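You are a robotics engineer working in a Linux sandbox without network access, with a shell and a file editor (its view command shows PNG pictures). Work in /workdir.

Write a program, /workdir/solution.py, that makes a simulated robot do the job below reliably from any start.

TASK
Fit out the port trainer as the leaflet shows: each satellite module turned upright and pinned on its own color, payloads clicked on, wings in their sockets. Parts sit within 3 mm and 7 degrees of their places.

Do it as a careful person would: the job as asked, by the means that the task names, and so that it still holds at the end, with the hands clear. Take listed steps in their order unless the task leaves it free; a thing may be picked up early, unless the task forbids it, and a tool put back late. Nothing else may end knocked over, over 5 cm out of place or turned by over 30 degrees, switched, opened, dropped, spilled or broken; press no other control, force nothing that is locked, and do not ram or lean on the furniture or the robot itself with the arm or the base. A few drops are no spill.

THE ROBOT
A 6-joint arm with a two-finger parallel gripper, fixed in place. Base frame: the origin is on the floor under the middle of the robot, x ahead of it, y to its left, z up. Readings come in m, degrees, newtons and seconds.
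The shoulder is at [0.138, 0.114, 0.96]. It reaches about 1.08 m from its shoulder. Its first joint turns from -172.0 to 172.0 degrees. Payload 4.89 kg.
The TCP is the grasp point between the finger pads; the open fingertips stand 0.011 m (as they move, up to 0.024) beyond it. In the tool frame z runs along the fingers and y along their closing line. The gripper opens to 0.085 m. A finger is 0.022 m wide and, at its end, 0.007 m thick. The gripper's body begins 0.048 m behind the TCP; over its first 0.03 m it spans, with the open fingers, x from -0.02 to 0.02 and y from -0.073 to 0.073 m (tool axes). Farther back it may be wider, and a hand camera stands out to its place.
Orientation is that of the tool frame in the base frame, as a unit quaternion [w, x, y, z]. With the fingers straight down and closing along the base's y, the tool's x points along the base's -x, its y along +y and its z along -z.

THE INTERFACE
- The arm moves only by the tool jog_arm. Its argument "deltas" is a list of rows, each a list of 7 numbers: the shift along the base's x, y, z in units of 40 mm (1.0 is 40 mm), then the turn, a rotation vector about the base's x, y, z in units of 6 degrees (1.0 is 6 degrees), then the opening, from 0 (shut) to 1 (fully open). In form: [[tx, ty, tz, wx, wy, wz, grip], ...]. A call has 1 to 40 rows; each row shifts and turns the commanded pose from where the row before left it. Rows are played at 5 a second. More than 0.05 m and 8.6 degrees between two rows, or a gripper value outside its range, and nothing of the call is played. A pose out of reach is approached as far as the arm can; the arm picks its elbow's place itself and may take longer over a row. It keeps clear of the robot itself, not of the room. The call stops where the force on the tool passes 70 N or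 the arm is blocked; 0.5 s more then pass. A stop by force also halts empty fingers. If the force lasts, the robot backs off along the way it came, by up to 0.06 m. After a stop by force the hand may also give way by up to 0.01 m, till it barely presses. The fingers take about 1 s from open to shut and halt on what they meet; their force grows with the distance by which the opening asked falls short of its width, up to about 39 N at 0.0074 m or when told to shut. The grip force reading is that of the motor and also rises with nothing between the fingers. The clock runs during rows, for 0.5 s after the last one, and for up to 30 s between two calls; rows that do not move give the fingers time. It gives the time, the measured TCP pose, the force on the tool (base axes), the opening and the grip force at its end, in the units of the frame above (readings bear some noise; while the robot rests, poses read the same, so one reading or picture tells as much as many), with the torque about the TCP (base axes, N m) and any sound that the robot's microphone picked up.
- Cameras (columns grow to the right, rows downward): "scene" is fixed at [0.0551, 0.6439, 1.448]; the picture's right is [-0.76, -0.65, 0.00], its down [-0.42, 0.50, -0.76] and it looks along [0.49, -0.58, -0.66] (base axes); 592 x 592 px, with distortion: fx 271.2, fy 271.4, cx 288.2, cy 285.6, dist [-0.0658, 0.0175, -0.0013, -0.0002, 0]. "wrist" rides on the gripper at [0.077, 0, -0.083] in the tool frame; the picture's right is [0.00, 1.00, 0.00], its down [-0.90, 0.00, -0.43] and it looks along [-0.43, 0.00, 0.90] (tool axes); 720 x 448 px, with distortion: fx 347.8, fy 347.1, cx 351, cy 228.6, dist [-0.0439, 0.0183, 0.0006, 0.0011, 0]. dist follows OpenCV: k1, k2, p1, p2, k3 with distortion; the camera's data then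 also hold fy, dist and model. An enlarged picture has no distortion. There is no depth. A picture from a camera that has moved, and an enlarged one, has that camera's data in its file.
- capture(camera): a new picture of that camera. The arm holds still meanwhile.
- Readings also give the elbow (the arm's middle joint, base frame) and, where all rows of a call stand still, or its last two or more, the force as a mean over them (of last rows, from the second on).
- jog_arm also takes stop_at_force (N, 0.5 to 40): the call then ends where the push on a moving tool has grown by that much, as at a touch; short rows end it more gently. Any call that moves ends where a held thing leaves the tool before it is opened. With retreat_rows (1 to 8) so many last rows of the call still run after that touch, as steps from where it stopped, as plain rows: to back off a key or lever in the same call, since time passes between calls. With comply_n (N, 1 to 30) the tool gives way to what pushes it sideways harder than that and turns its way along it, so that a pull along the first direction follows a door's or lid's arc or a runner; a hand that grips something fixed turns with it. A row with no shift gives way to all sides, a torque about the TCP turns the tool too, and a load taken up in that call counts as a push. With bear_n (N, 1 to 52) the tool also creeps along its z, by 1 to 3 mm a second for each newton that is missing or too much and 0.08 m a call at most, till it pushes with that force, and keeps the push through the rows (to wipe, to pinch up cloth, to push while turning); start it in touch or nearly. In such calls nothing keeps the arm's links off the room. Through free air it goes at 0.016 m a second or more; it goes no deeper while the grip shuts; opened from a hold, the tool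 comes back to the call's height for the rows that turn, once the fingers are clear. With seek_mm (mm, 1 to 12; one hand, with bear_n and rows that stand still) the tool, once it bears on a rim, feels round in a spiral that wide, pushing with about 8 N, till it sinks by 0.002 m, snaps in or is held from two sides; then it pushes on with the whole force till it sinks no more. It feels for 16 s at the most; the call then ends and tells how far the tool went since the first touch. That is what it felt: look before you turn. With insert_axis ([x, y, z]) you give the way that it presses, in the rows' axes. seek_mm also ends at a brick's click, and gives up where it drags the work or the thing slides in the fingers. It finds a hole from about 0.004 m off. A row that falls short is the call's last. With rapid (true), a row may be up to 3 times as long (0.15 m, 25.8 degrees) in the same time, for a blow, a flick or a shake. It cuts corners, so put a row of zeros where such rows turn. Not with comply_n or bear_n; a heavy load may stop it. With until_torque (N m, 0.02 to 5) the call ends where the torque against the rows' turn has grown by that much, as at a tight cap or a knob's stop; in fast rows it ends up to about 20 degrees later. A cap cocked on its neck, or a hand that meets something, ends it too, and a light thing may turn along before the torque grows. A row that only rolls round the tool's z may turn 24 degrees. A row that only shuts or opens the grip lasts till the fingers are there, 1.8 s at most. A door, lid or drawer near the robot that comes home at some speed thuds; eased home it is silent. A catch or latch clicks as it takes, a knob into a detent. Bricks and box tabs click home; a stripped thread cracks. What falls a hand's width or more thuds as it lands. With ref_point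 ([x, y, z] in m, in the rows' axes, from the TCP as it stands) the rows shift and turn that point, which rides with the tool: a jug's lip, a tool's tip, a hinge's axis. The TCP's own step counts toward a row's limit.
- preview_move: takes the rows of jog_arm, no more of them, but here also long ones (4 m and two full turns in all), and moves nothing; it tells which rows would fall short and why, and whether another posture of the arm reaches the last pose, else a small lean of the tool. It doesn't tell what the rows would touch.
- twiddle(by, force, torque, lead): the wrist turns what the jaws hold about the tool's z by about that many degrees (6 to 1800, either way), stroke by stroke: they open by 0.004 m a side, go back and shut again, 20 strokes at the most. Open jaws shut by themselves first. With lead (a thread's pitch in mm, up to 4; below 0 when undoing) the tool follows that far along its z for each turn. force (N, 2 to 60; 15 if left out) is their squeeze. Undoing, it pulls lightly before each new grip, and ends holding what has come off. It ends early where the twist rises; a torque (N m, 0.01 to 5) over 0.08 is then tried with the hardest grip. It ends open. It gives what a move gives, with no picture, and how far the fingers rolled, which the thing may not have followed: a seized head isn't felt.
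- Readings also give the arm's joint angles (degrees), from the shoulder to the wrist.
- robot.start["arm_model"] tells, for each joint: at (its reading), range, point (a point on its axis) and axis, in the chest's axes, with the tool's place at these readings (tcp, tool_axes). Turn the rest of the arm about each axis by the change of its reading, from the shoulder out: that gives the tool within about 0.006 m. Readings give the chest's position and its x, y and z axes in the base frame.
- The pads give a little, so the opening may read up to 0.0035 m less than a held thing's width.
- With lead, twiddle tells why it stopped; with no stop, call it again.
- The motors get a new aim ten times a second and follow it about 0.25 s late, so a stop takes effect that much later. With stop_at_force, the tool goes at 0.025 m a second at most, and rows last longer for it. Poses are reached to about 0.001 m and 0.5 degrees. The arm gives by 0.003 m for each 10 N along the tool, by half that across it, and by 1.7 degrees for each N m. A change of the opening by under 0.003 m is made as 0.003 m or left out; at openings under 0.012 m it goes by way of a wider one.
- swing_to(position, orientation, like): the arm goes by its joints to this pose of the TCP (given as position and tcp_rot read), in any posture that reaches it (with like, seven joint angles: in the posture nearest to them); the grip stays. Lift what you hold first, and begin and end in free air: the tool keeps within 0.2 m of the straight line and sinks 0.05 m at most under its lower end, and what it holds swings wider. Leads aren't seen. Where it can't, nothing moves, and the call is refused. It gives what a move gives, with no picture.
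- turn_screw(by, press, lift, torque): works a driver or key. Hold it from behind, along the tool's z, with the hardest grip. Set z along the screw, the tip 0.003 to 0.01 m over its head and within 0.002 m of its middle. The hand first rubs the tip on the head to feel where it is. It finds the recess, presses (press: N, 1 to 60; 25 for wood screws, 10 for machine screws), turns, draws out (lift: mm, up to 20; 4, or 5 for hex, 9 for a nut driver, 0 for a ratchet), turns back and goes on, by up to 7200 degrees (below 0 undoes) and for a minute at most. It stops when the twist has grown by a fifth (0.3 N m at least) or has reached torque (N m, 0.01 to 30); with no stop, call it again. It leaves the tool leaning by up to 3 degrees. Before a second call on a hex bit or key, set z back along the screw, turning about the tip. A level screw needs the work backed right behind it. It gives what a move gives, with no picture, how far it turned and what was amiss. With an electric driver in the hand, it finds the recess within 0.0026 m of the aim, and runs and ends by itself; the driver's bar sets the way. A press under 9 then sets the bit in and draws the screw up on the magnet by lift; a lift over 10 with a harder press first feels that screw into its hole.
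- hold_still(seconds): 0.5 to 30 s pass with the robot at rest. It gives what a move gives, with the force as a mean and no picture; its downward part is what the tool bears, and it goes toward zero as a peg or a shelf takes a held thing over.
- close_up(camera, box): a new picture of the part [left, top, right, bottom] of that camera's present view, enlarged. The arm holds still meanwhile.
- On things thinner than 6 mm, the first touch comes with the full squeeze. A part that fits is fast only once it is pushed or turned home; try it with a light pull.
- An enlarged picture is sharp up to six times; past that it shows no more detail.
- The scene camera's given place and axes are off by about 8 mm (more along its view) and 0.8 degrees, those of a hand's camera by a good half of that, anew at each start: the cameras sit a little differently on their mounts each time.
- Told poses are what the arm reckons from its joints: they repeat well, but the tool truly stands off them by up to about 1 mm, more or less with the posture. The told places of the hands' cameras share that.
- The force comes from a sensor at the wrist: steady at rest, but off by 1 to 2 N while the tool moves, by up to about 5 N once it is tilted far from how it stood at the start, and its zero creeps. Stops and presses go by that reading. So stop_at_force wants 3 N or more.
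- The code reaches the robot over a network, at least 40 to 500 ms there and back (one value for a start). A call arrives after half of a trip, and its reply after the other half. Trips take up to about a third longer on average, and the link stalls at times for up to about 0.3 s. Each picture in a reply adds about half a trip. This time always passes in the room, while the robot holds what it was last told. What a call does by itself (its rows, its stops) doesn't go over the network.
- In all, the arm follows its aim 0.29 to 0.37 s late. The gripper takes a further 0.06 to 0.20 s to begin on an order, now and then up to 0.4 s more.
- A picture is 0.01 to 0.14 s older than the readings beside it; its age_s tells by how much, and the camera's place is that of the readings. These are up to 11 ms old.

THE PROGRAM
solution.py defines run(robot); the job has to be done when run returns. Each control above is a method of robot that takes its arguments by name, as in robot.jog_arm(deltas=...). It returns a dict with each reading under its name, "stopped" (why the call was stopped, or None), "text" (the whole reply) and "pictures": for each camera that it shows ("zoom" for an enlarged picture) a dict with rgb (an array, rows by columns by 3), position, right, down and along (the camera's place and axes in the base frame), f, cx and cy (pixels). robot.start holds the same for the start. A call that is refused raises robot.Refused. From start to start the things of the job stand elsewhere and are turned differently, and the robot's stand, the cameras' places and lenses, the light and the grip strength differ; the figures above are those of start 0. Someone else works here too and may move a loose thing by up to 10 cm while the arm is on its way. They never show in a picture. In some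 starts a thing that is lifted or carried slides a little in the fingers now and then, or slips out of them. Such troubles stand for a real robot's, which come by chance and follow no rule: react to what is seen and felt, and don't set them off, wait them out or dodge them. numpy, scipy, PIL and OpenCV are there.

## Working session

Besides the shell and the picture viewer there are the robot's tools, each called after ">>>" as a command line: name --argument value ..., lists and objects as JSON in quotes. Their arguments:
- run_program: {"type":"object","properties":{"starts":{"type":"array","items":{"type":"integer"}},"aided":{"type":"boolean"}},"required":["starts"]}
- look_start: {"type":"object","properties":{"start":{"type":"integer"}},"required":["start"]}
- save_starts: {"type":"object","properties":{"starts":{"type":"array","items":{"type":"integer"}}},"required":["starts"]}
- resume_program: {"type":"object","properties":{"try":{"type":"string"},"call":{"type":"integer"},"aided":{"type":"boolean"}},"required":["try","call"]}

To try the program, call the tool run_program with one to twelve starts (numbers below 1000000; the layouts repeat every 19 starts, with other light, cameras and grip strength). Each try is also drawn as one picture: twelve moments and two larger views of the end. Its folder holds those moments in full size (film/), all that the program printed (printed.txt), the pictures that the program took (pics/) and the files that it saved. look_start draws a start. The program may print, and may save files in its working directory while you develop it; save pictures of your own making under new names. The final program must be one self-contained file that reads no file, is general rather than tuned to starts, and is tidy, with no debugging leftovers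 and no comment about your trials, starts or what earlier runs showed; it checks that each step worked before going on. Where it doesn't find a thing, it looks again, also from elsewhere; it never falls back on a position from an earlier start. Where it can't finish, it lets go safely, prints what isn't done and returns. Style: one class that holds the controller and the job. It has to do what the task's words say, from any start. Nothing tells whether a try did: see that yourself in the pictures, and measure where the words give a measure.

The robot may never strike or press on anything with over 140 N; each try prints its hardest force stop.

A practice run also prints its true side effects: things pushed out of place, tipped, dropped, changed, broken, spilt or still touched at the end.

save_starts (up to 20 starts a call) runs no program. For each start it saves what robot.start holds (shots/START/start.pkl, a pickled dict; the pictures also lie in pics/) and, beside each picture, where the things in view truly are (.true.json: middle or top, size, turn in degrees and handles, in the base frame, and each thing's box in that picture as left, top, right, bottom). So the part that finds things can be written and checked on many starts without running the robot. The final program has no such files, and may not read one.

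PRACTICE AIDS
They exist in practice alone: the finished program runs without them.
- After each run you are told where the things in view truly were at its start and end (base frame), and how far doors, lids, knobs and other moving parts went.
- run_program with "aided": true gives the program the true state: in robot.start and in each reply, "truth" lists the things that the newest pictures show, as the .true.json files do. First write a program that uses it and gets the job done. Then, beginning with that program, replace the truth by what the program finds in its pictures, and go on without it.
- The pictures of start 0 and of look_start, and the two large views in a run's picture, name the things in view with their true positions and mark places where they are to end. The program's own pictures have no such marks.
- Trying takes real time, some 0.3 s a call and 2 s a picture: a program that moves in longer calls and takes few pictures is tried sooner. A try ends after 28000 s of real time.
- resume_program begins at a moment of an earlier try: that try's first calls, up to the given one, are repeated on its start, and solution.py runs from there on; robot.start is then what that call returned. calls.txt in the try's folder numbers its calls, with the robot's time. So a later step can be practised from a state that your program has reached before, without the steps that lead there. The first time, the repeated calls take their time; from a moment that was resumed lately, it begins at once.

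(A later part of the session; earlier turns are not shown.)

View /workdir/pics/m1.png

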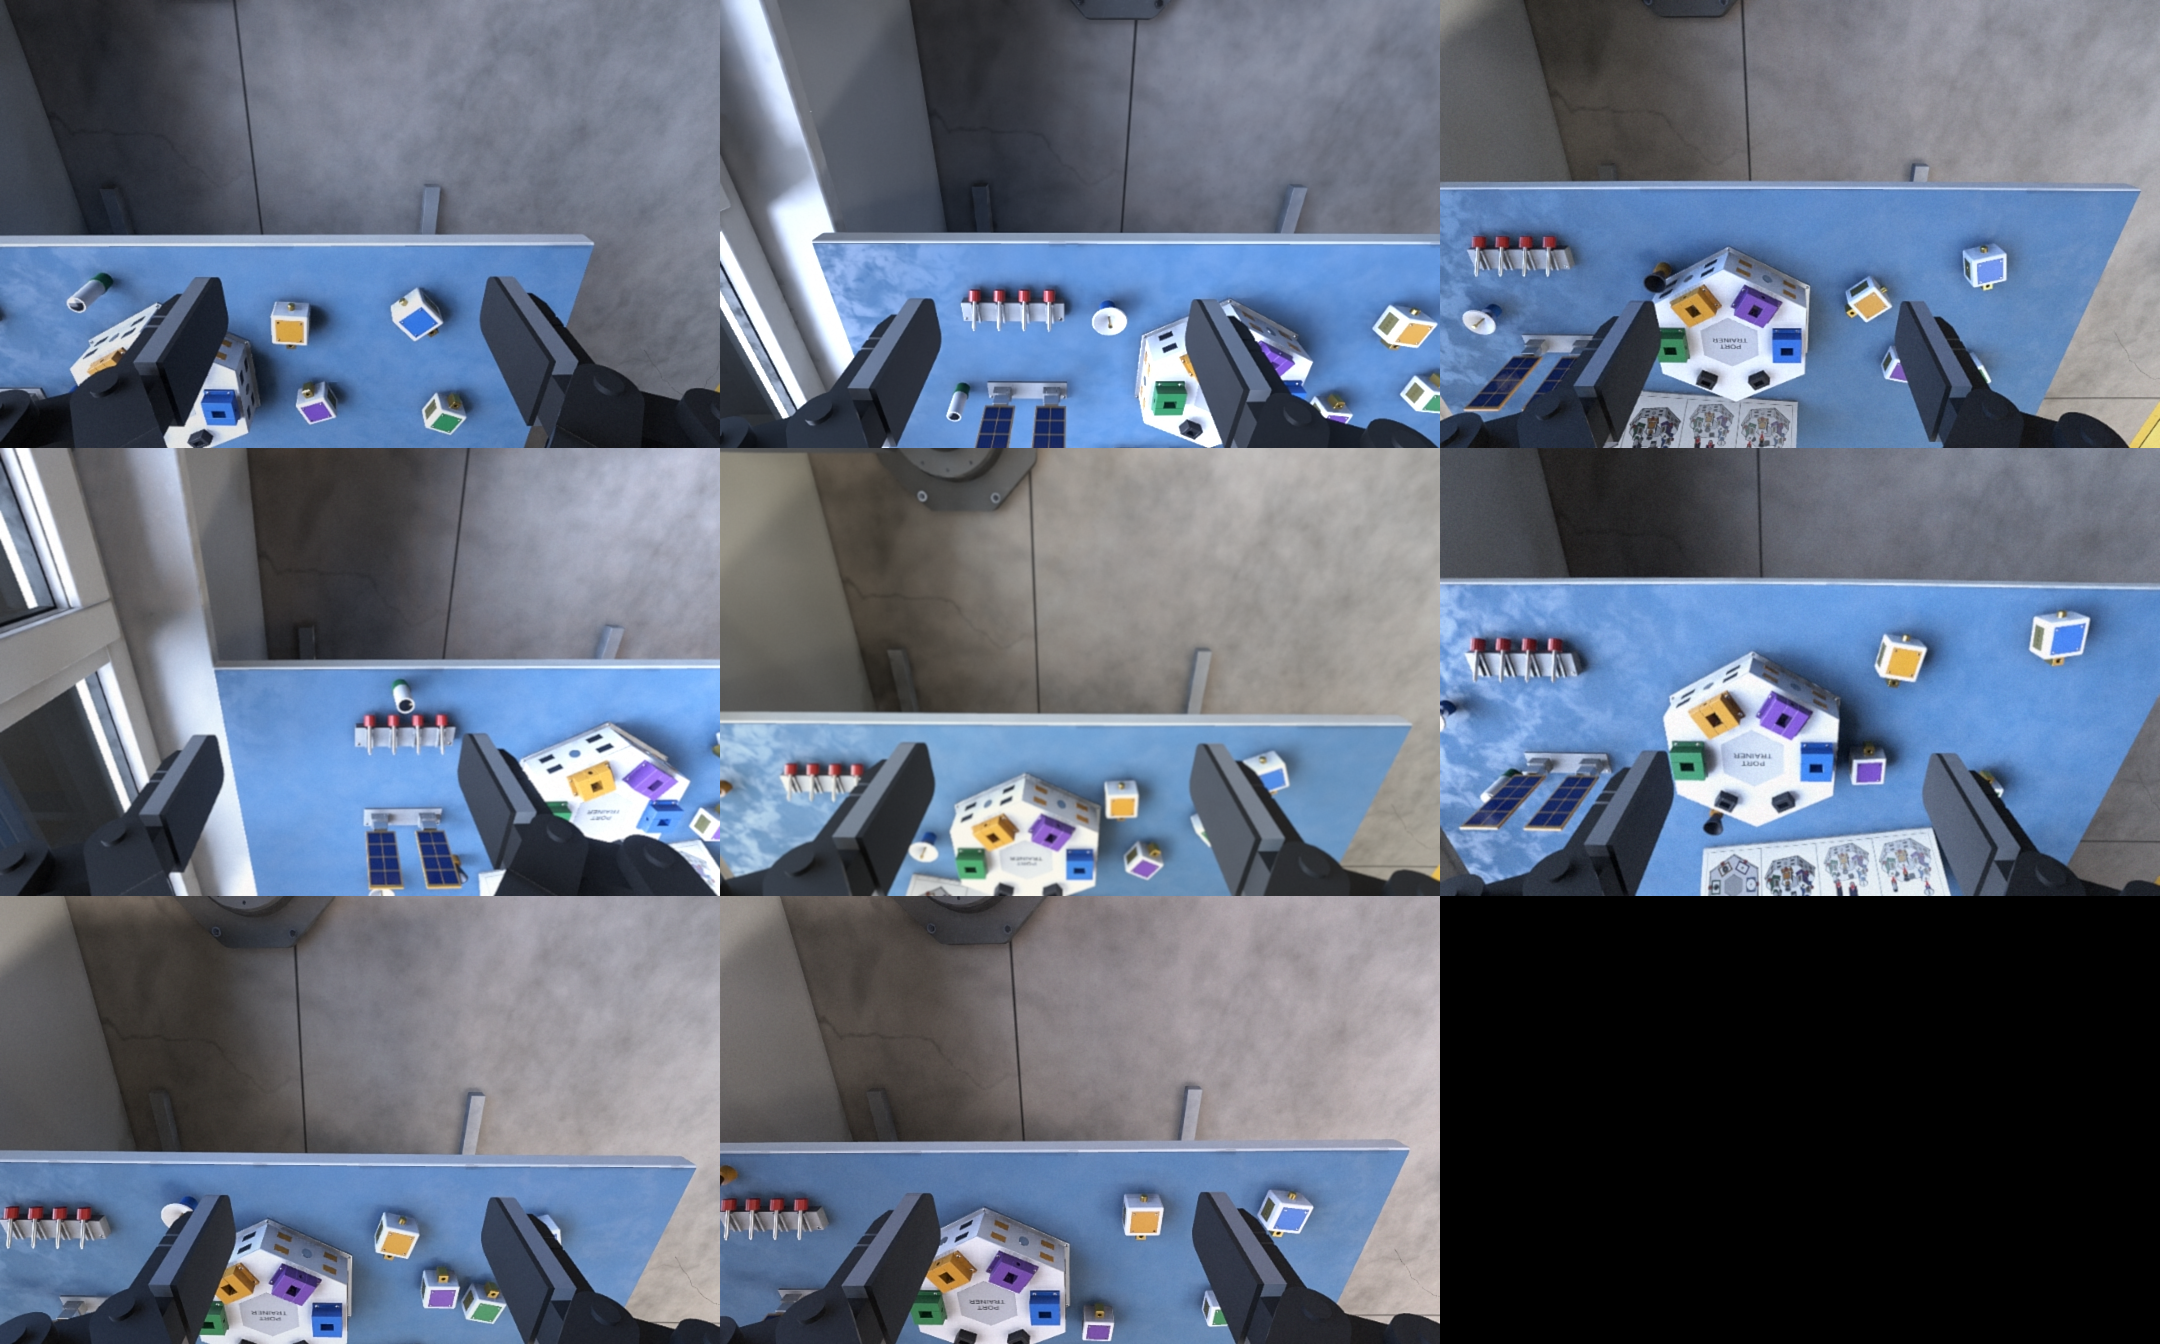

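```bash
mkdir -p /workdir/dev; cd /workdir; cat > dev/base.py <<'EOF'
import numpy as np, cv2, time, pickle
from scipy.spatial.transform import Rotation as Rot
def R_of(q): return Rot.from_quat([q[1],q[2],q[3],q[0]]).as_matrix()
DOWN=np.diag([-1.,1,-1])
def rz(a): return Rot.from_euler('z',a,degrees=True).as_matrix()
def ry(a): return Rot.from_euler('y',a,degrees=True).as_matrix()
def rx(a): return Rot.from_euler('x',a,degrees=True).as_matrix()
CAM=np.array([0.077,0,-0.083]); LOOK=np.array([-0.4308,0,0.9024])
class B:
    def __init__(s,robot):
        s.r=robot; s.take(robot.start); s.g=1.0
    def take(s,o):
        s.o=o; s.p=np.array(o['position'],float); s.R=R_of(o['tcp_rot']); return o
    def go(s,p,R=None,g=None,step=0.04,**kw):
        if R is None: R=s.R
        if g is not None: s.g=g
        d=np.array(p)-s.p; w=Rot.from_matrix(R@s.R.T).as_rotvec(degrees=True)
        n=int(max(1,np.ceil(np.linalg.norm(d)/step),np.ceil(np.linalg.norm(w)/7)))
        rows=[[*(d/n/0.04),*(w/n/6),s.g]]*n
        while rows:
            o=s.take(s.r.jog_arm(deltas=[list(map(float,r)) for r in rows[:40]],**kw)); rows=rows[40:]
            if o['stopped']: print('STOP',o['stopped']); break
        return o
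    def view(s,target,dist,yaw=0,pitch=0):
        """pitch: angle of the camera's axis from straight down"""
        R=rz(yaw)@ry(-(pitch-25.5))@DOWN
        c=np.array(target)-dist*(R@LOOK)
        return s.go(c-R@CAM,R)
EOF
cat dev/base.py > solution.py; cat >> solution.py <<'EOF'
def run(robot):
    b=B(robot)
    t=time.time()
    o=b.view([0.97,0.15,0.85],0.42,0,55); print(o['text'],o.keys(),o['pictures'].keys(),time.time()-t)
    o=robot.capture(camera='wrist'); print(o['text'],o.keys(),time.time()-t)
    for box in ([120,60,360,300],[240,60,480,300],[360,60,600,300]):
        o=robot.close_up(camera='wrist',box=box); print(o['text'],{k:(v if k!='rgb' else v.shape) for k,v in o['pictures']['zoom'].items()},time.time()-t)
    b.view([0.76,0.1,0.80],0.33,0,0); robot.capture(camera='wrist'); robot.close_up(camera='wrist',box=[200,80,500,380])
    b.view([0.76,0.1,0.80],0.33,0,50); robot.capture(camera='wrist'); robot.close_up(camera='wrist',box=[200,80,500,380])
    b.view([0.63,0.32,0.757],0.25,0,0); robot.capture(camera='wrist'); robot.close_up(camera='wrist',box=[276,153,426,303])
    b.view([0.774,0.316,0.757],0.25,0,45); robot.capture(camera='wrist'); robot.close_up(camera='wrist',box=[276,153,426,303])
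    b.view([0.63,0.32,0.757],0.25,0,55); robot.capture(camera='wrist'); robot.close_up(camera='wrist',box=[276,153,426,303])
    b.go([0.55,0.1,1.0],DOWN)
    b.view([0.61,-0.22,0.757],0.25,0,0); robot.capture(camera='wrist'); robot.close_up(camera='wrist',box=[226,103,476,353])
    b.view([0.61,-0.2,0.757],0.25,-80,50); robot.capture(camera='wrist'); robot.close_up(camera='wrist',box=[276,153,426,303])
    b.view([0.8,-0.21,0.80],0.3,0,55); robot.capture(camera='wrist'); robot.close_up(camera='wrist',box=[226,103,476,353])
    o=b.view([0.8,-0.21,0.80],0.3,-70,45); robot.capture(camera='wrist'); robot.close_up(camera='wrist',box=[226,103,476,353])
    print(o['text'])
    print(robot.start['truth'])
    print(o['truth'])
EOF
```

```text
(no output)
```

>>> run_program --starts '[0]' --aided true

```text
start 0: the program ran to its end; ended at 34 s after 33 calls; force stops 0; side effects: none; picture: runs/003_start0/film.png
truly, at the start (base frame, m): blue satellite module middle [0.603, 0.513, 0.757], turned -100.0 degrees; lock pin middle [0.61, -0.166, 0.761], turned -90.0 degrees; purple satellite module middle [0.774, 0.316, 0.757], turned 51.0 degrees; lock pin middle [0.61, -0.202, 0.761], turned -90.0 degrees; gold satellite module middle [0.63, 0.321, 0.757], turned -144.0 degrees; lock pin middle [0.61, -0.238, 0.761], turned -90.0 degrees; green satellite module middle [0.846, 0.464, 0.757], turned 124.0 degrees; lock pin middle [0.61, -0.274, 0.761], turned -90.0 degrees; solar wing middle [0.8, -0.168, 0.81], turned -90.0 degrees; solar wing middle [0.8, -0.252, 0.81], turned -90.0 degrees; dish antenna middle [0.856, -0.066, 0.762], turned -168.0 degrees; model thruster middle [0.581, -0.336, 0.761], turned -173.0 degrees; model telescope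 middle [0.617, -0.074, 0.768], turned -164.0 degrees
truly, at the end (base frame, m): blue satellite module middle [0.603, 0.513, 0.757], turned -100.0 degrees; lock pin middle [0.61, -0.166, 0.761], turned -90.0 degrees; purple satellite module middle [0.774, 0.316, 0.757], turned 51.0 degrees; lock pin middle [0.61, -0.202, 0.761], turned -90.0 degrees; gold satellite module middle [0.63, 0.321, 0.757], turned -144.0 degrees; lock pin middle [0.61, -0.238, 0.761], turned -90.0 degrees; green satellite module middle [0.846, 0.464, 0.757], turned 124.0 degrees; lock pin middle [0.61, -0.274, 0.761], turned -90.0 degrees; solar wing middle [0.8, -0.168, 0.81], turned -90.0 degrees; solar wing middle [0.8, -0.252, 0.81], turned -90.0 degrees; dish antenna middle [0.856, -0.066, 0.762], turned -168.0 degrees; model thruster middle [0.581, -0.336, 0.761], turned -173.0 degrees; model telescope middle [0.617, -0.074, 0.768], turned -164.0 degrees; leaflet middle [1.045, 0.2, 0.873], turned -79.0 degrees
6, 0.874]}, {'name': 'dish antenna', 'centre': [0.856, -0.066, 0.762], 'size': [0.05, 0.048, 0.044], 'yaw': -168.0, 'tilt': 0, 'foot_top_z': [0.74, 0.784]}, {'name': 'model thruster', 'centre': [0.581, -0.336, 0.761], 'size': [0.034, 0.032, 0.042], 'yaw': -173.0, 'tilt': 0, 'foot_top_z': [0.74, 0.782]}, {'name': 'model telescope', 'centre': [0.617, -0.074, 0.768], 'size': [0.026, 0.026, 0.056], 'yaw': -164.0, 'tilt': 0, 'foot_top_z': [0.74, 0.796]}]
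[{'name': 'blue satellite module', 'centre': [0.603, 0.513, 0.757], 'size': [0.05, 0.034, 0.074], 'yaw': -100.0, 'tilt': 90, 'foot_top_z': [0.74, 0.774]}, {'name': 'lock pin', 'centre': [0.61, -0.166, 0.761], 'size': [0.016, 0.016, 0.059], 'yaw': -90.0, 'tilt': 120, 'foot_top_z': [0.739, 0.783]}, {'name': 'purple satellite module', 'centre': [0.774, 0.316, 0.757], 'size': [0.05, 0.034, 0.074], 'yaw': 51.0, 'tilt': 90, 'foot_top_z': [0.74, 0.774]}, {'name': 'lock pin', 'centre': [0.61, -0.202, 0.761], 'size': [0.016, 0.016, 0.059], 'yaw': -90.0, 'tilt': 120, 'foot_top_z': [0.739, 0.783]}, {'name': 'gold satellite module', 'centre': [0.63, 0.321, 0.757], 'size': [0.05, 0.034, 0.074], 'yaw': -144.0, 'tilt': 90, 'foot_top_z': [0.74, 0.774]}, {'name': 'lock pin', 'centre': [0.61, -0.238, 0.761], 'size': [0.016, 0.016, 0.059], 'yaw': -90.0, 'tilt': 120, 'foot_top_z': [0.739, 0.783]}, {'name': 'green satellite module', 'centre': [0.846, 0.464, 0.757], 'size': [0.05, 0.034, 0.074], 'yaw': 124.0, 'tilt': 90, 'foot_top_z': [0.74, 0.774]}, {'name': 'lock pin', 'centre': [0.61, -0.274, 0.761], 'size': [0.016, 0.016, 0.059], 'yaw': -90.0, 'tilt': 120, 'foot_top_z': [0.739, 0.783]}, {'name': 'solar wing', 'centre': [0.8, -0.168, 0.81], 'size': [0.05, 0.014, 0.128], 'yaw': -90.0, 'tilt': 0, 'foot_top_z': [0.746, 0.874]}, {'name': 'solar wing', 'centre': [0.8, -0.252, 0.81], 'size': [0.05, 0.014, 0.128], 'yaw': -90.0, 'tilt': 0, 'foot_top_z': [0.746, 0.874]}, {'name': 'dish antenna', 'centre': [0.856, -0.066, 0.762], 'size': [0.05, 0.048, 0.044], 'yaw': -168.0, 'tilt': 0, 'foot_top_z': [0.74, 0.784]}, {'name': 'model thruster', 'centre': [0.581, -0.336, 0.761], 'size': [0.034, 0.032, 0.042], 'yaw': -173.0, 'tilt': 0, 'foot_top_z': [0.74, 0.782]}, {'name': 'model telescope', 'centre': [0.617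, -0.074, 0.768], 'size': [0.026, 0.026, 0.056], 'yaw': -164.0, 'tilt': 0, 'foot_top_z': [0.74, 0.796]}, {'name': 'leaflet', 'centre': [1.045, 0.2, 0.873], 'size': [0.42, 0.193, 0.265], 'yaw': -79.0, 'tilt': 0, 'foot_top_z': [0.74, 1.005]}]
```

```bash
cd /workdir; ls runs/003_start0 runs/003_start0/pics; cut -c1-900 runs/003_start0/printed.txt | head -70; cat runs/003_start0/calls.txt | cut -c1-150 | head -12
```

```text
runs/003_start0:
calls.txt
film
film.png
pics
printed.txt
solution.py

runs/003_start0/pics:
000_scene.json
000_scene.png
000_wrist.json
000_wrist.png
002_wrist.json
002_wrist.png
003_zoom.json
003_zoom.png
004_zoom.json
004_zoom.png
005_zoom.json
005_zoom.png
008_wrist.json
008_wrist.png
009_zoom.json
009_zoom.png
011_wrist.json
011_wrist.png
012_zoom.json
012_zoom.png
015_wrist.json
015_wrist.png
016_zoom.json
016_zoom.png
018_wrist.json
018_wrist.png
019_zoom.json
019_zoom.png
021_wrist.json
021_wrist.png
023_zoom.json
023_zoom.png
027_wrist.json
027_wrist.png
028_zoom.json
028_zoom.png
030_wrist.json
030_wrist.png
031_zoom.json
031_zoom.png
034_wrist.json
034_wrist.png
035_zoom.json
035_zoom.png
037_wrist.json
037_wrist.png
038_zoom.json
038_zoom.png
clock: 2.8
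position: [0.7342, 0.1502, 1.0566]
tcp_rot: [0.255, 0.002, 0.967, -0.001]
contact_force: [-0.4, 1.1, -1.6]
moment: [-0.14, -0.14, -0.09]
gripper_width: 0.0853
gripper_force: 0.0
joint angles: [1.7, 15.1, 0.0, 97.8, 142.5, 91.0, 1.6]
elbow: [0.1711, 0.0101, 1.37]
joints allow a turn about the tool's z of: [170.0, -170.0]
chest position: [0.0001, 0.0001, 0.9598]
chest axes: [[1.0, 0.0001, 0.0], [-0.0001, 1.0, 0.0], [0.0, 0.0, 1.0]] dict_keys(['stopped', 'text', 'clock', 'position', 'tcp_rot', 'contact_force', 'moment', 'gripper_width', 'gripper_force', 'joint angles', 'elbow', "joints allow a turn about the tool's z of", 'chest position', 'chest axes', 'truth', 'pictures']) dict_keys([]) 1.5999410152435303
taken dict_keys(['stopped', 'text', 'taken', 'truth', 'pictures']) 5.283921241760254
1.83 times; it has an f, cx and cy of its own {'position': array([0.6266, 0.1515, 1.0906]), 'right': array([ 0.0031,  1.    , -0.0022]), 'down': array([0.5716, 0.    , 0.8205]), 'along': array([ 0.8205, -0.0039, -0.5716]), 'f': 636.0, 'cx': 568.4, 'cy': 316.8, 'age_s': 0.047, 'rgb': (450, 720, 3)} 6.904837369918823
1.85 times; it has an f, cx and cy of its own {'position': array([0.6266, 0.1514, 1.0906]), 'right': array([ 0.0031,  1.    , -0.0022]), 'down': array([ 5.715e-01, -1.000e-04,  8.206e-01]), 'along': array([ 0.8206, -0.0038, -0.5715]), 'f': 642.9, 'cx': 343.3, 'cy': 316.8, 'age_s': 0.03, 'rgb': (450, 720, 3)} 8.276676893234253
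1.83 times; it has an f, cx and cy of its own {'position': array([0.6266, 0.1514, 1.0906]), 'right': array([ 0.0032,  1.    , -0.0021]), 'down': array([ 5.715e-01, -1.000e-04,  8.205e-01]), 'along': array([ 0.8205, -0.0038, -0.5715]), 'f': 637.2, 'cx': 118.7, 'cy': 316.8, 'age_s': 0.037, 'rgb': (450, 720, 3)} 9.818700790405273
clock: 33.4
position: [0.7608, -0.1051, 0.9593]
tcp_rot: [0.141, 0.566, 0.806, -0.099]
contact_force: [-0.3, 0.4, 0.2]
moment: [-0.07, -0.07, 0.02]
gripper_width: 0.0853
gripper_force: 0.2
joint angles: [-13.8, 29.0, 0.0, 85.8, 126.3, 106.5, 54.6]
elbow: [0.262, -0.0419, 1.3321]
joints allow a turn about the tool's z of: [120.0, -230.0]
chest position: [0.0001, 0.0002, 0.9598]
chest axes: [[1.0, 0.0001, 0.0], [-0.0001, 1.0, 0.0], [0.0, 0.0, 1.0]]
[{'name': 'blue satellite module', 'centre': [0.603, 0.513, 0.757], 'size': [0.05, 0.034, 0.074], 'yaw': -100.0, 'tilt': 90, 'foot_top_z': [0.74, 0.774]}, {'name': 'lock pin', 'centre': [0.61, -0.166, 0.761], 'size': [0.016, 0.016, 0.059], 'yaw': -90.0, 'tilt': 120, 'foot_top_z': [0.739, 0.783]}, {'name': 'purple satellite module', 'centre': [0.774, 0.316, 0.757], 'size': [0.05, 0.034, 0.074], 'yaw': 51.0, 'tilt': 90, 'foot_top_z': [0.74, 0.774]}, {'name': 'lock pin', 'centre': [0.61, -0.202, 0.761], 'size': [0.016, 0.016, 0.059], 'yaw': -90.0, 'tilt': 120, 'foot_top_z': [0.739, 0.783]}, {'name': 'gold satellite module', 'centre': [0.63, 0.321, 0.757], 'size': [0.05, 0.034, 0.074], 'yaw': -144.0, 'tilt': 90, 'foot_top_z': [0.74, 0.774]}, {'name': 'lock pin', 'centre': [0.61, -0.238, 0.761], 'size': [0.016, 0.016, 0.059], 'yaw': -90.0, 'tilt': 120, 'foot_top_z': [0.739, 0.783]}, {'name': 
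[{'name': 'blue satellite module', 'centre': [0.603, 0.513, 0.757], 'size': [0.05, 0.034, 0.074], 'yaw': -100.0, 'tilt': 90, 'foot_top_z': [0.74, 0.774]}, {'name': 'lock pin', 'centre': [0.61, -0.166, 0.761], 'size': [0.016, 0.016, 0.059], 'yaw': -90.0, 'tilt': 120, 'foot_top_z': [0.739, 0.783]}, {'name': 'purple satellite module', 'centre': [0.774, 0.316, 0.757], 'size': [0.05, 0.034, 0.074], 'yaw': 51.0, 'tilt': 90, 'foot_top_z': [0.74, 0.774]}, {'name': 'lock pin', 'centre': [0.61, -0.202, 0.761], 'size': [0.016, 0.016, 0.059], 'yaw': -90.0, 'tilt': 120, 'foot_top_z': [0.739, 0.783]}, {'name': 'gold satellite module', 'centre': [0.63, 0.321, 0.757], 'size': [0.05, 0.034, 0.074], 'yaw': -144.0, 'tilt': 90, 'foot_top_z': [0.74, 0.774]}, {'name': 'lock pin', 'centre': [0.61, -0.238, 0.761], 'size': [0.016, 0.016, 0.059], 'yaw': -90.0, 'tilt': 120, 'foot_top_z': [0.739, 0.783]}, {'name': 
1 2.8 s jog_arm
2 3.0 s capture
3 3.2 s close_up
4 3.5 s close_up
5 3.7 s close_up
6 6.3 s jog_arm
7 6.5 s capture
8 6.7 s close_up
9 9.2 s jog_arm
10 9.3 s capture
11 9.5 s close_up
12 12.1 s jog_arm
```

View /workdir/runs/003_start0/film.png

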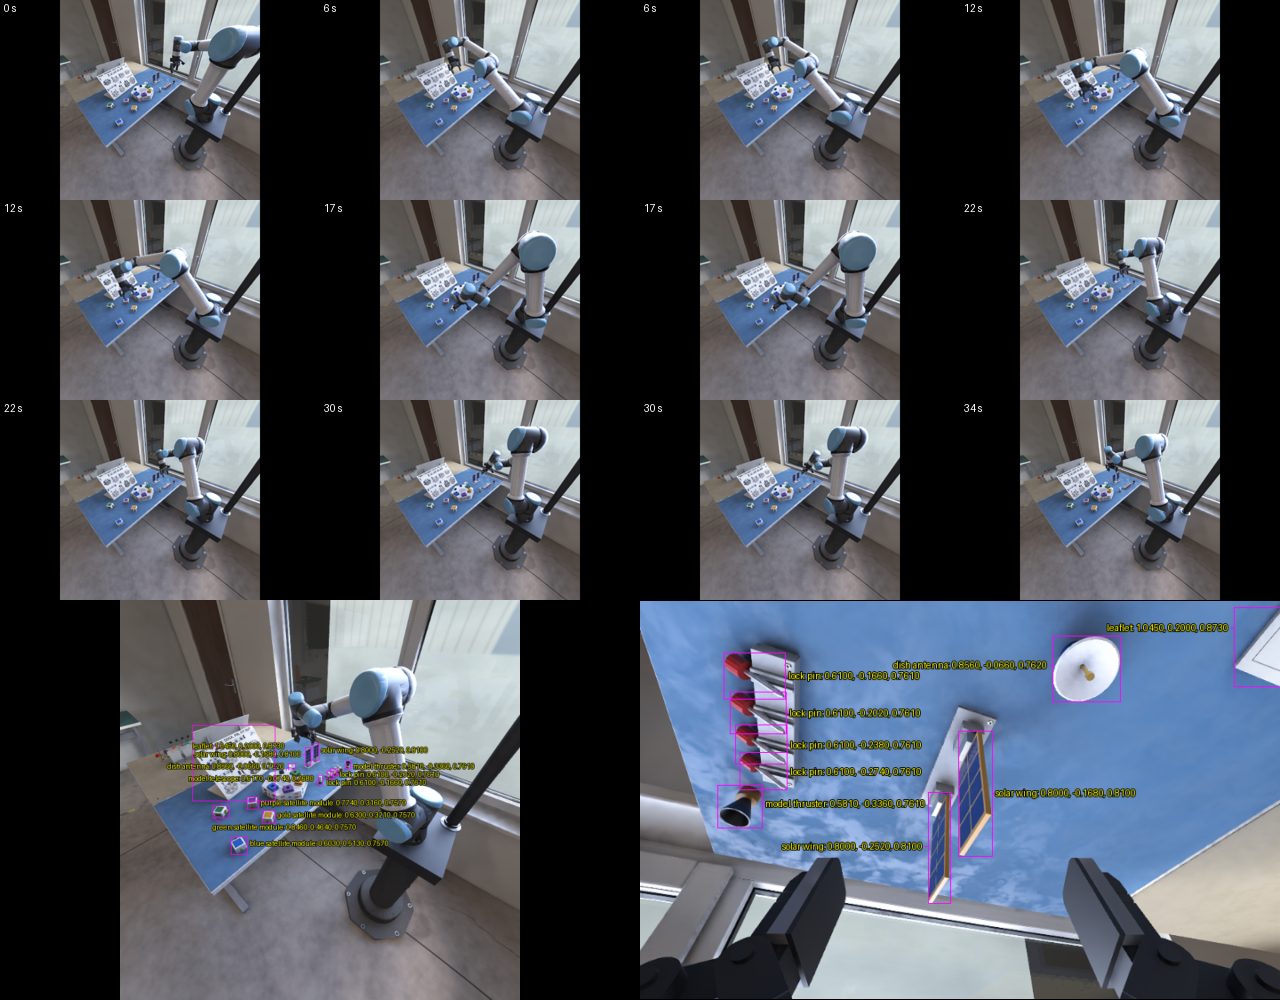

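```bash
cd /workdir; cat > dev/mont.py <<'EOF'
import sys
from PIL import Image
# usage: mont.py out cols rot scale files...
out,cols,rot,sc=sys.argv[1],int(sys.argv[2]),int(sys.argv[3]),float(sys.argv[4])
ims=[Image.open(f).convert('RGB').rotate(rot,expand=True) for f in sys.argv[5:]]
ims=[i.resize((int(i.width*sc),int(i.height*sc)),Image.LANCZOS) for i in ims]
w=max(i.width for i in ims);h=max(i.height for i in ims)
W=Image.new('RGB',(w*cols,h*((len(ims)+cols-1)//cols)))
from PIL import ImageDraw
for k,i in enumerate(ims):
    W.paste(i,(w*(k%cols),h*(k//cols)))
    ImageDraw.Draw(W).text((w*(k%cols)+2,h*(k//cols)+2),'/'.join(sys.argv[5+k].split('/')[-3::2])[-30:],fill=(255,255,0))
W.save(out)
EOF
P=runs/003_start0/pics; python3 dev/mont.py pics/m1.png 2 180 1.3 $P/002_wrist.png $P/005_zoom.png $P/004_zoom.png $P/003_zoom.png
```

```text
(no output)
```

View /workdir/pics/m1.png

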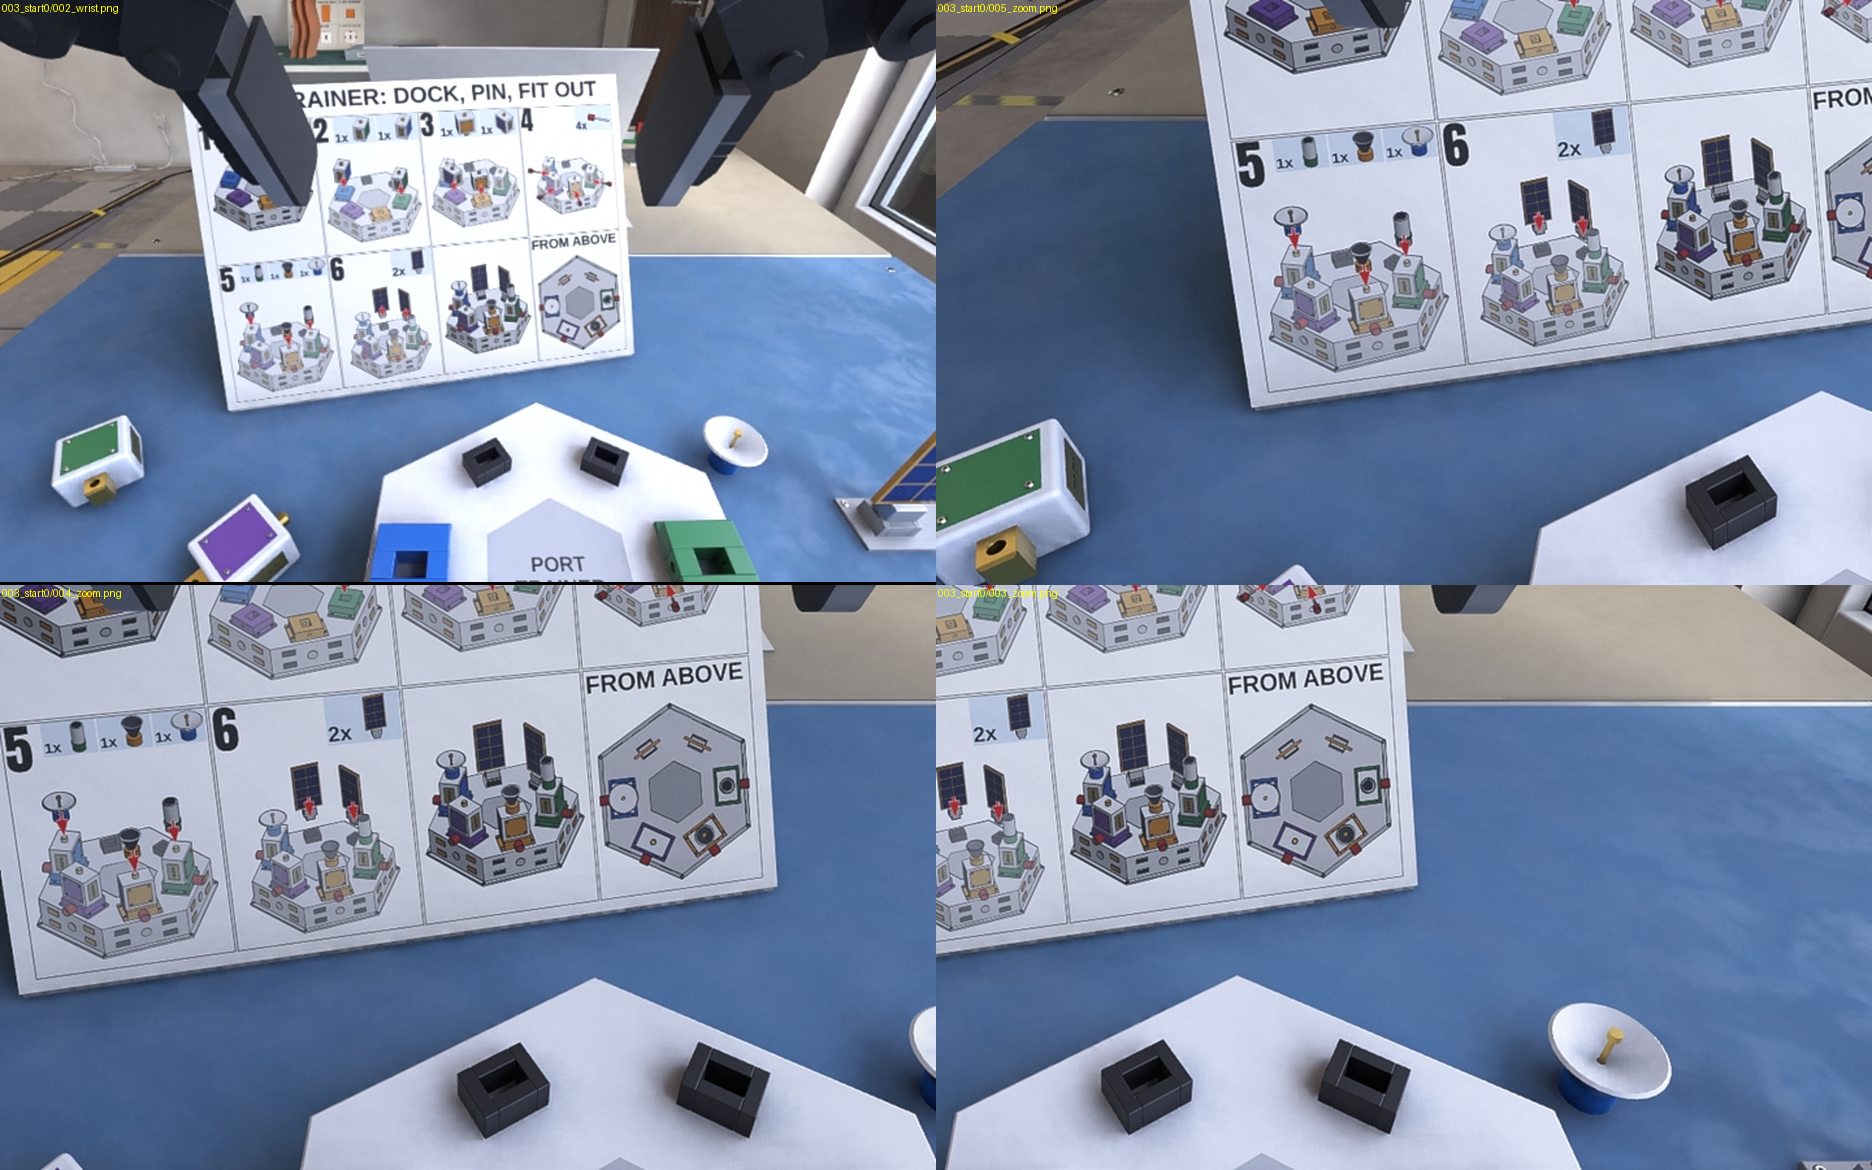

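```bash
cd /workdir; P=runs/003_start0/pics; python3 dev/mont.py pics/m1.png 3 180 1.0 $P/{009,012,016,019,023,028,031,035,038}_zoom.png
```

```text
(no output)
```

View /workdir/pics/m1.png

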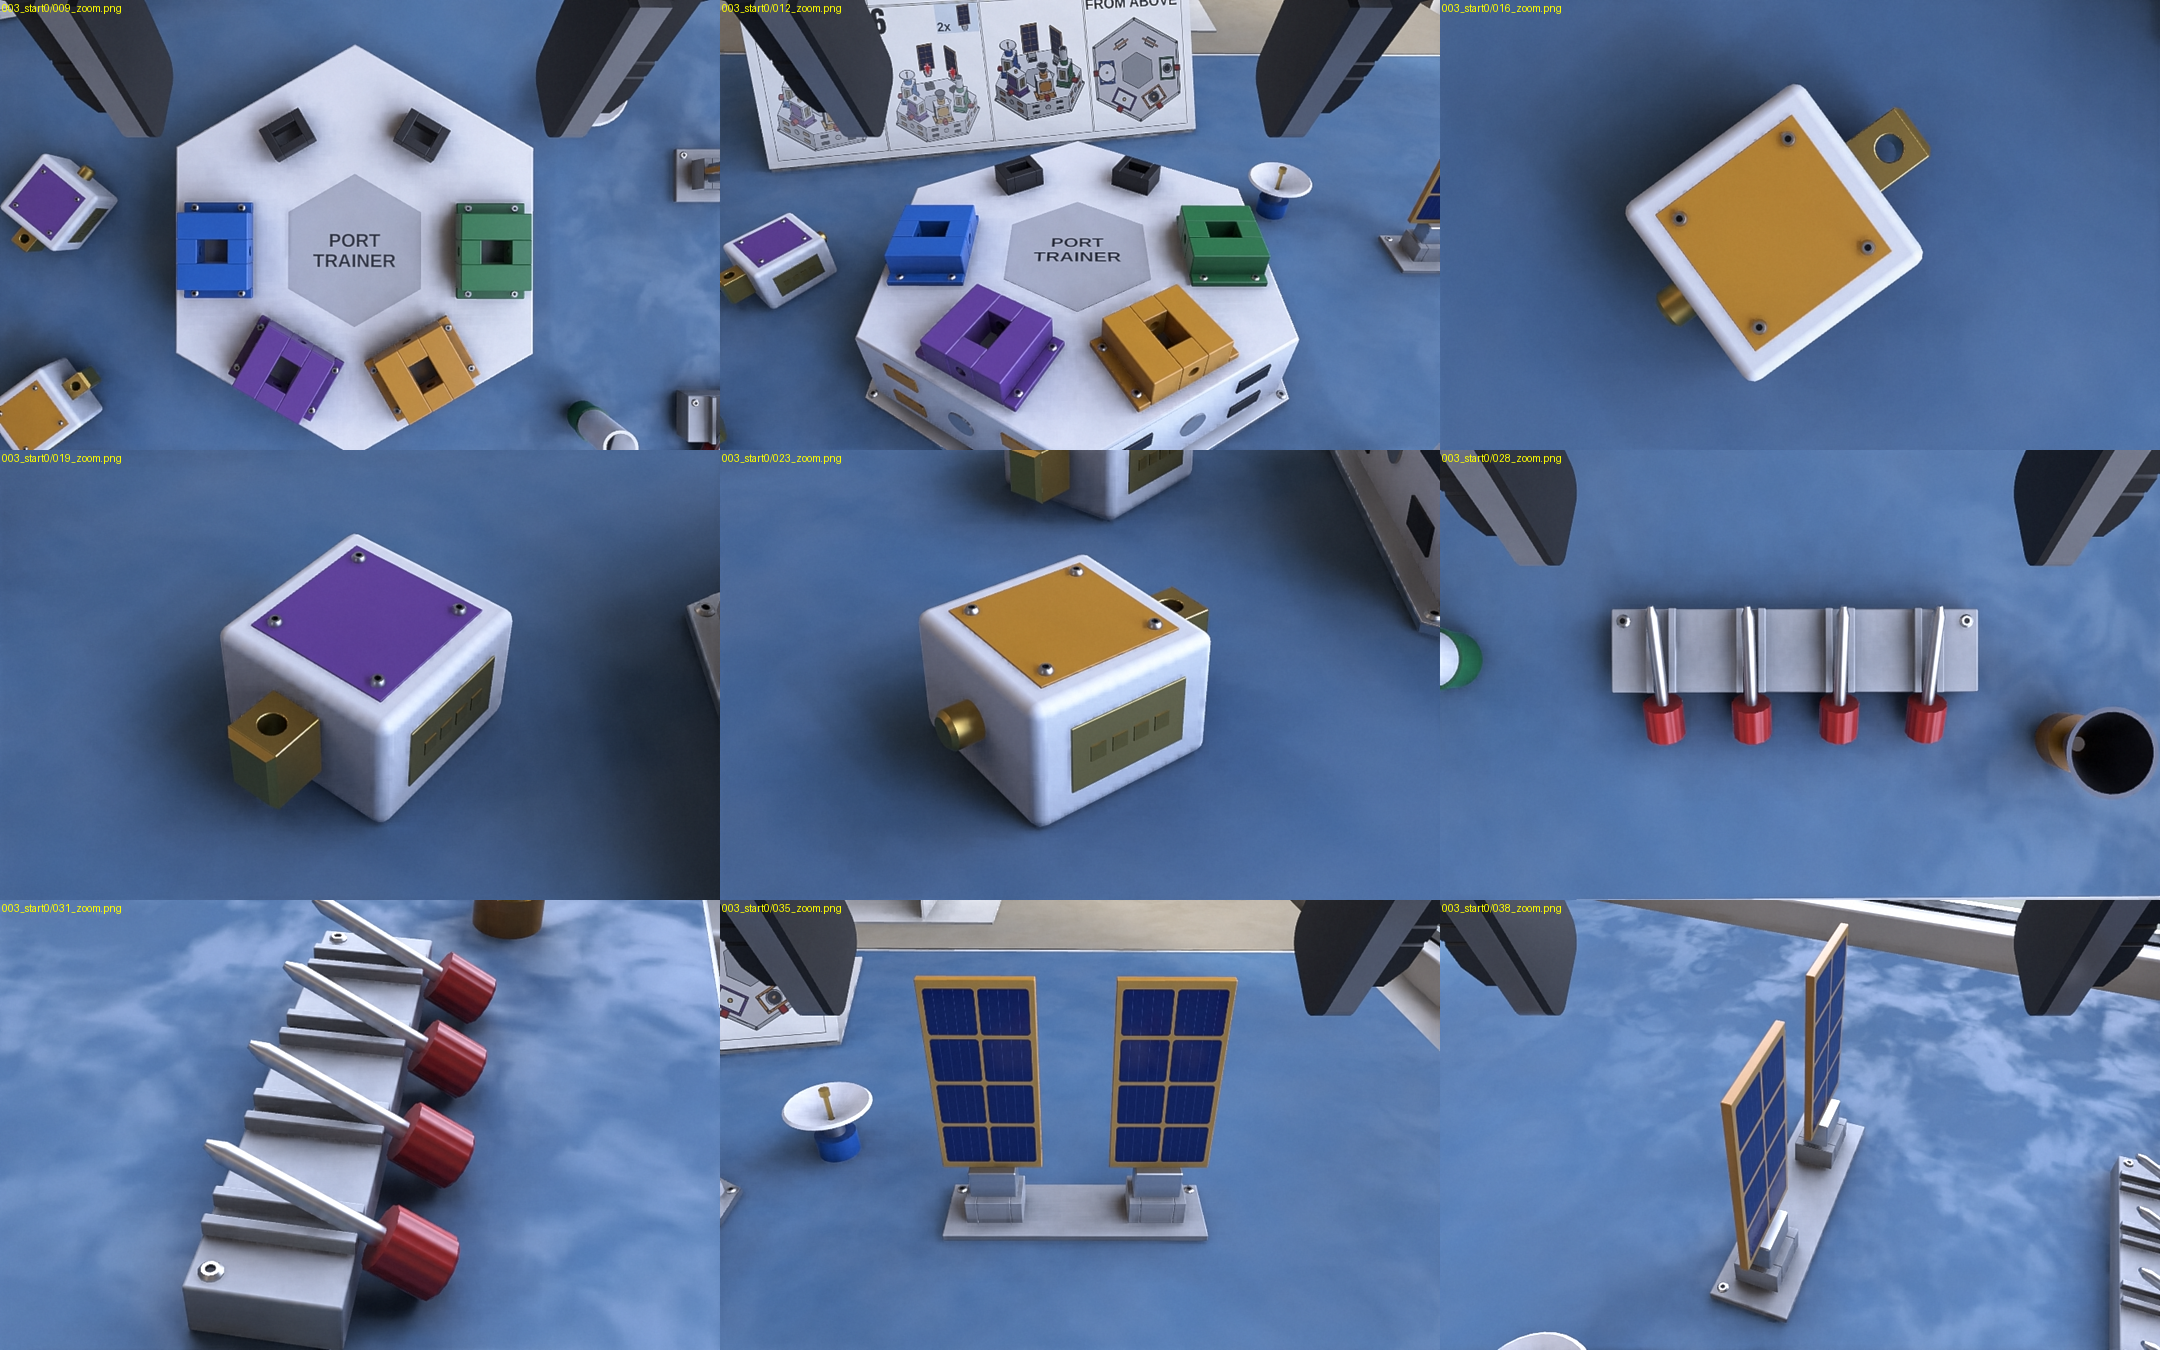

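```bash
cd /workdir; cat dev/base.py > solution.py; cat >> solution.py <<'EOF'
def run(robot):
    b=B(robot)
    def zoom(k,c=(351,228)):
        w=720/k/2;h=450/k/2
        return robot.close_up(camera='wrist',box=[int(c[0]-w),int(c[1]-h),int(c[0]+w),int(c[1]+h)])
    sc=robot.start['pictures']['scene']
    def szoom(p,size):
        d=np.array(p)-sc['position']; z=d@sc['along']; u=sc['cx']+sc['f']*(d@sc['right'])/z; v=sc['cy']+sc['f']*(d@sc['down'])/z
        h=size/2*sc['f']/z
        return robot.close_up(camera='scene',box=[int(u-h),int(v-h),int(u+h),int(v+h)])
    def rep(tag): print(tag,b.o['clock'],b.o['position'],b.o['tcp_rot'],b.o['contact_force'],b.o['moment'],b.o['gripper_width'],b.o['gripper_force'],b.o['stopped'],[k for k in b.o if k not in robot.start and 'allow' not in k])
    def grip(g,n=2):
        b.g=g; b.take(robot.jog_arm(deltas=[[0,0,0,0,0,0,g]]*n)); rep('grip %.2f'%g)
    b.go([0.6,0.0,1.0],DOWN); rep('go .6 0 1')
    for d in ([0,0,0],[0,0,0],[.2,0,0],[.2,0,0],[.5,0,0],[0,.3,0],[0,0,.3],[-.9,-.3,-.3],[0,0,0],[5,5,5],[0,0,0],[-5,-5,-5]):
        b.take(robot.jog_arm(deltas=[[d[0]/40,d[1]/40,d[2]/40,0,0,0,1]])); rep(d)
    b.view([1.02,0.2,0.93],0.42,10,60); zoom(3.3,(280,228)); zoom(3.3,(430,228))
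    # trainer from many sides
    T=[0.76,0.1,0.81]
    b.go([0.7,0.1,1.05],DOWN)
    for yaw,pitch in ((-45,45),(-90,45),(-140,20),(0,25),(45,45),(90,45),(140,20)):
        b.view(T,0.30,yaw,pitch); rep(('view',yaw,pitch)); zoom(1.7,(351,215))
    b.view(T,0.30,60,30)
    b.view([0.67,0.048,0.81],0.2,30,60); zoom(4)
    b.view([0.617,-0.074,0.768],0.22,0,60); zoom(4)
    b.view([0.617,-0.074,0.768],0.22,0,15); zoom(4)
    b.view([0.581,-0.336,0.761],0.22,0,15); zoom(4)
    b.view([0.581,-0.336,0.761],0.22,0,62); zoom(4)
    b.go([0.65,-0.1,0.98],DOWN)
    b.view([0.856,-0.066,0.762],0.22,0,55); zoom(4)
    b.view([0.856,-0.066,0.762],0.28,0,20); zoom(4)
    # hand seen from the scene camera
    b.go([0.6,0.1,1.05],DOWN)
    P=sc['position']+0.62*sc['along']
    ax=np.array([sc['right'],sc['down'],sc['along']])
    b.go(P,DOWN)
    z=sc['down']; 
    for x in (sc['right'],-sc['along']):
        R=np.array([x,np.cross(z,x),z]).T; R=Rot.from_matrix(R).as_matrix()
        b.go(P+0.06*z,R); rep('show'); szoom(P-0.02*z,0.3)
        grip(0.25,4); szoom(P+0.02*z,0.17); grip(1,4)
    b.go([0.5,0.3,1.05],DOWN)
    b.view([0.62,-0.42,0.74],0.25,0,15)
    for g in (1,0.6,0.3,0.18,0):
        grip(g,4); robot.capture(camera='wrist')
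    grip(1,4)
    def show(x=-sc['along']):
        b.go([b.p[0],b.p[1],1.05]); rep('up'); robot.capture(camera='wrist')
        b.go([0.55,0.2,1.05],DOWN)
        for x in (-sc['along'],sc['right']):
            R=np.array([x,np.cross(z,x),z]).T; R=Rot.from_matrix(R).as_matrix()
            b.go(P,R); rep('show'); szoom(P+0.05*z,0.17)
        b.go([0.55,0.2,1.05],DOWN)
    # wing
    b.go([0.62,-0.3,1.0],DOWN); b.go([0.8,-0.168,0.93],DOWN,g=0.75); b.go([0.8,-0.168,0.865],step=0.015); grip(0,4)
    b.go([0.8,-0.168,0.9],step=0.005); rep('pull')
    show()
    b.go([0.8,-0.168,1.05],DOWN); b.go([0.8,-0.168,0.885]); robot.capture(camera='wrist'); b.go([0.8,-0.168,0.863],step=0.003,stop_at_force=5); rep('back'); print(b.o['text'])
    grip(0.75,4); b.go([0.8,-0.168,1.0])
EOF
```

```text
(no output)
```

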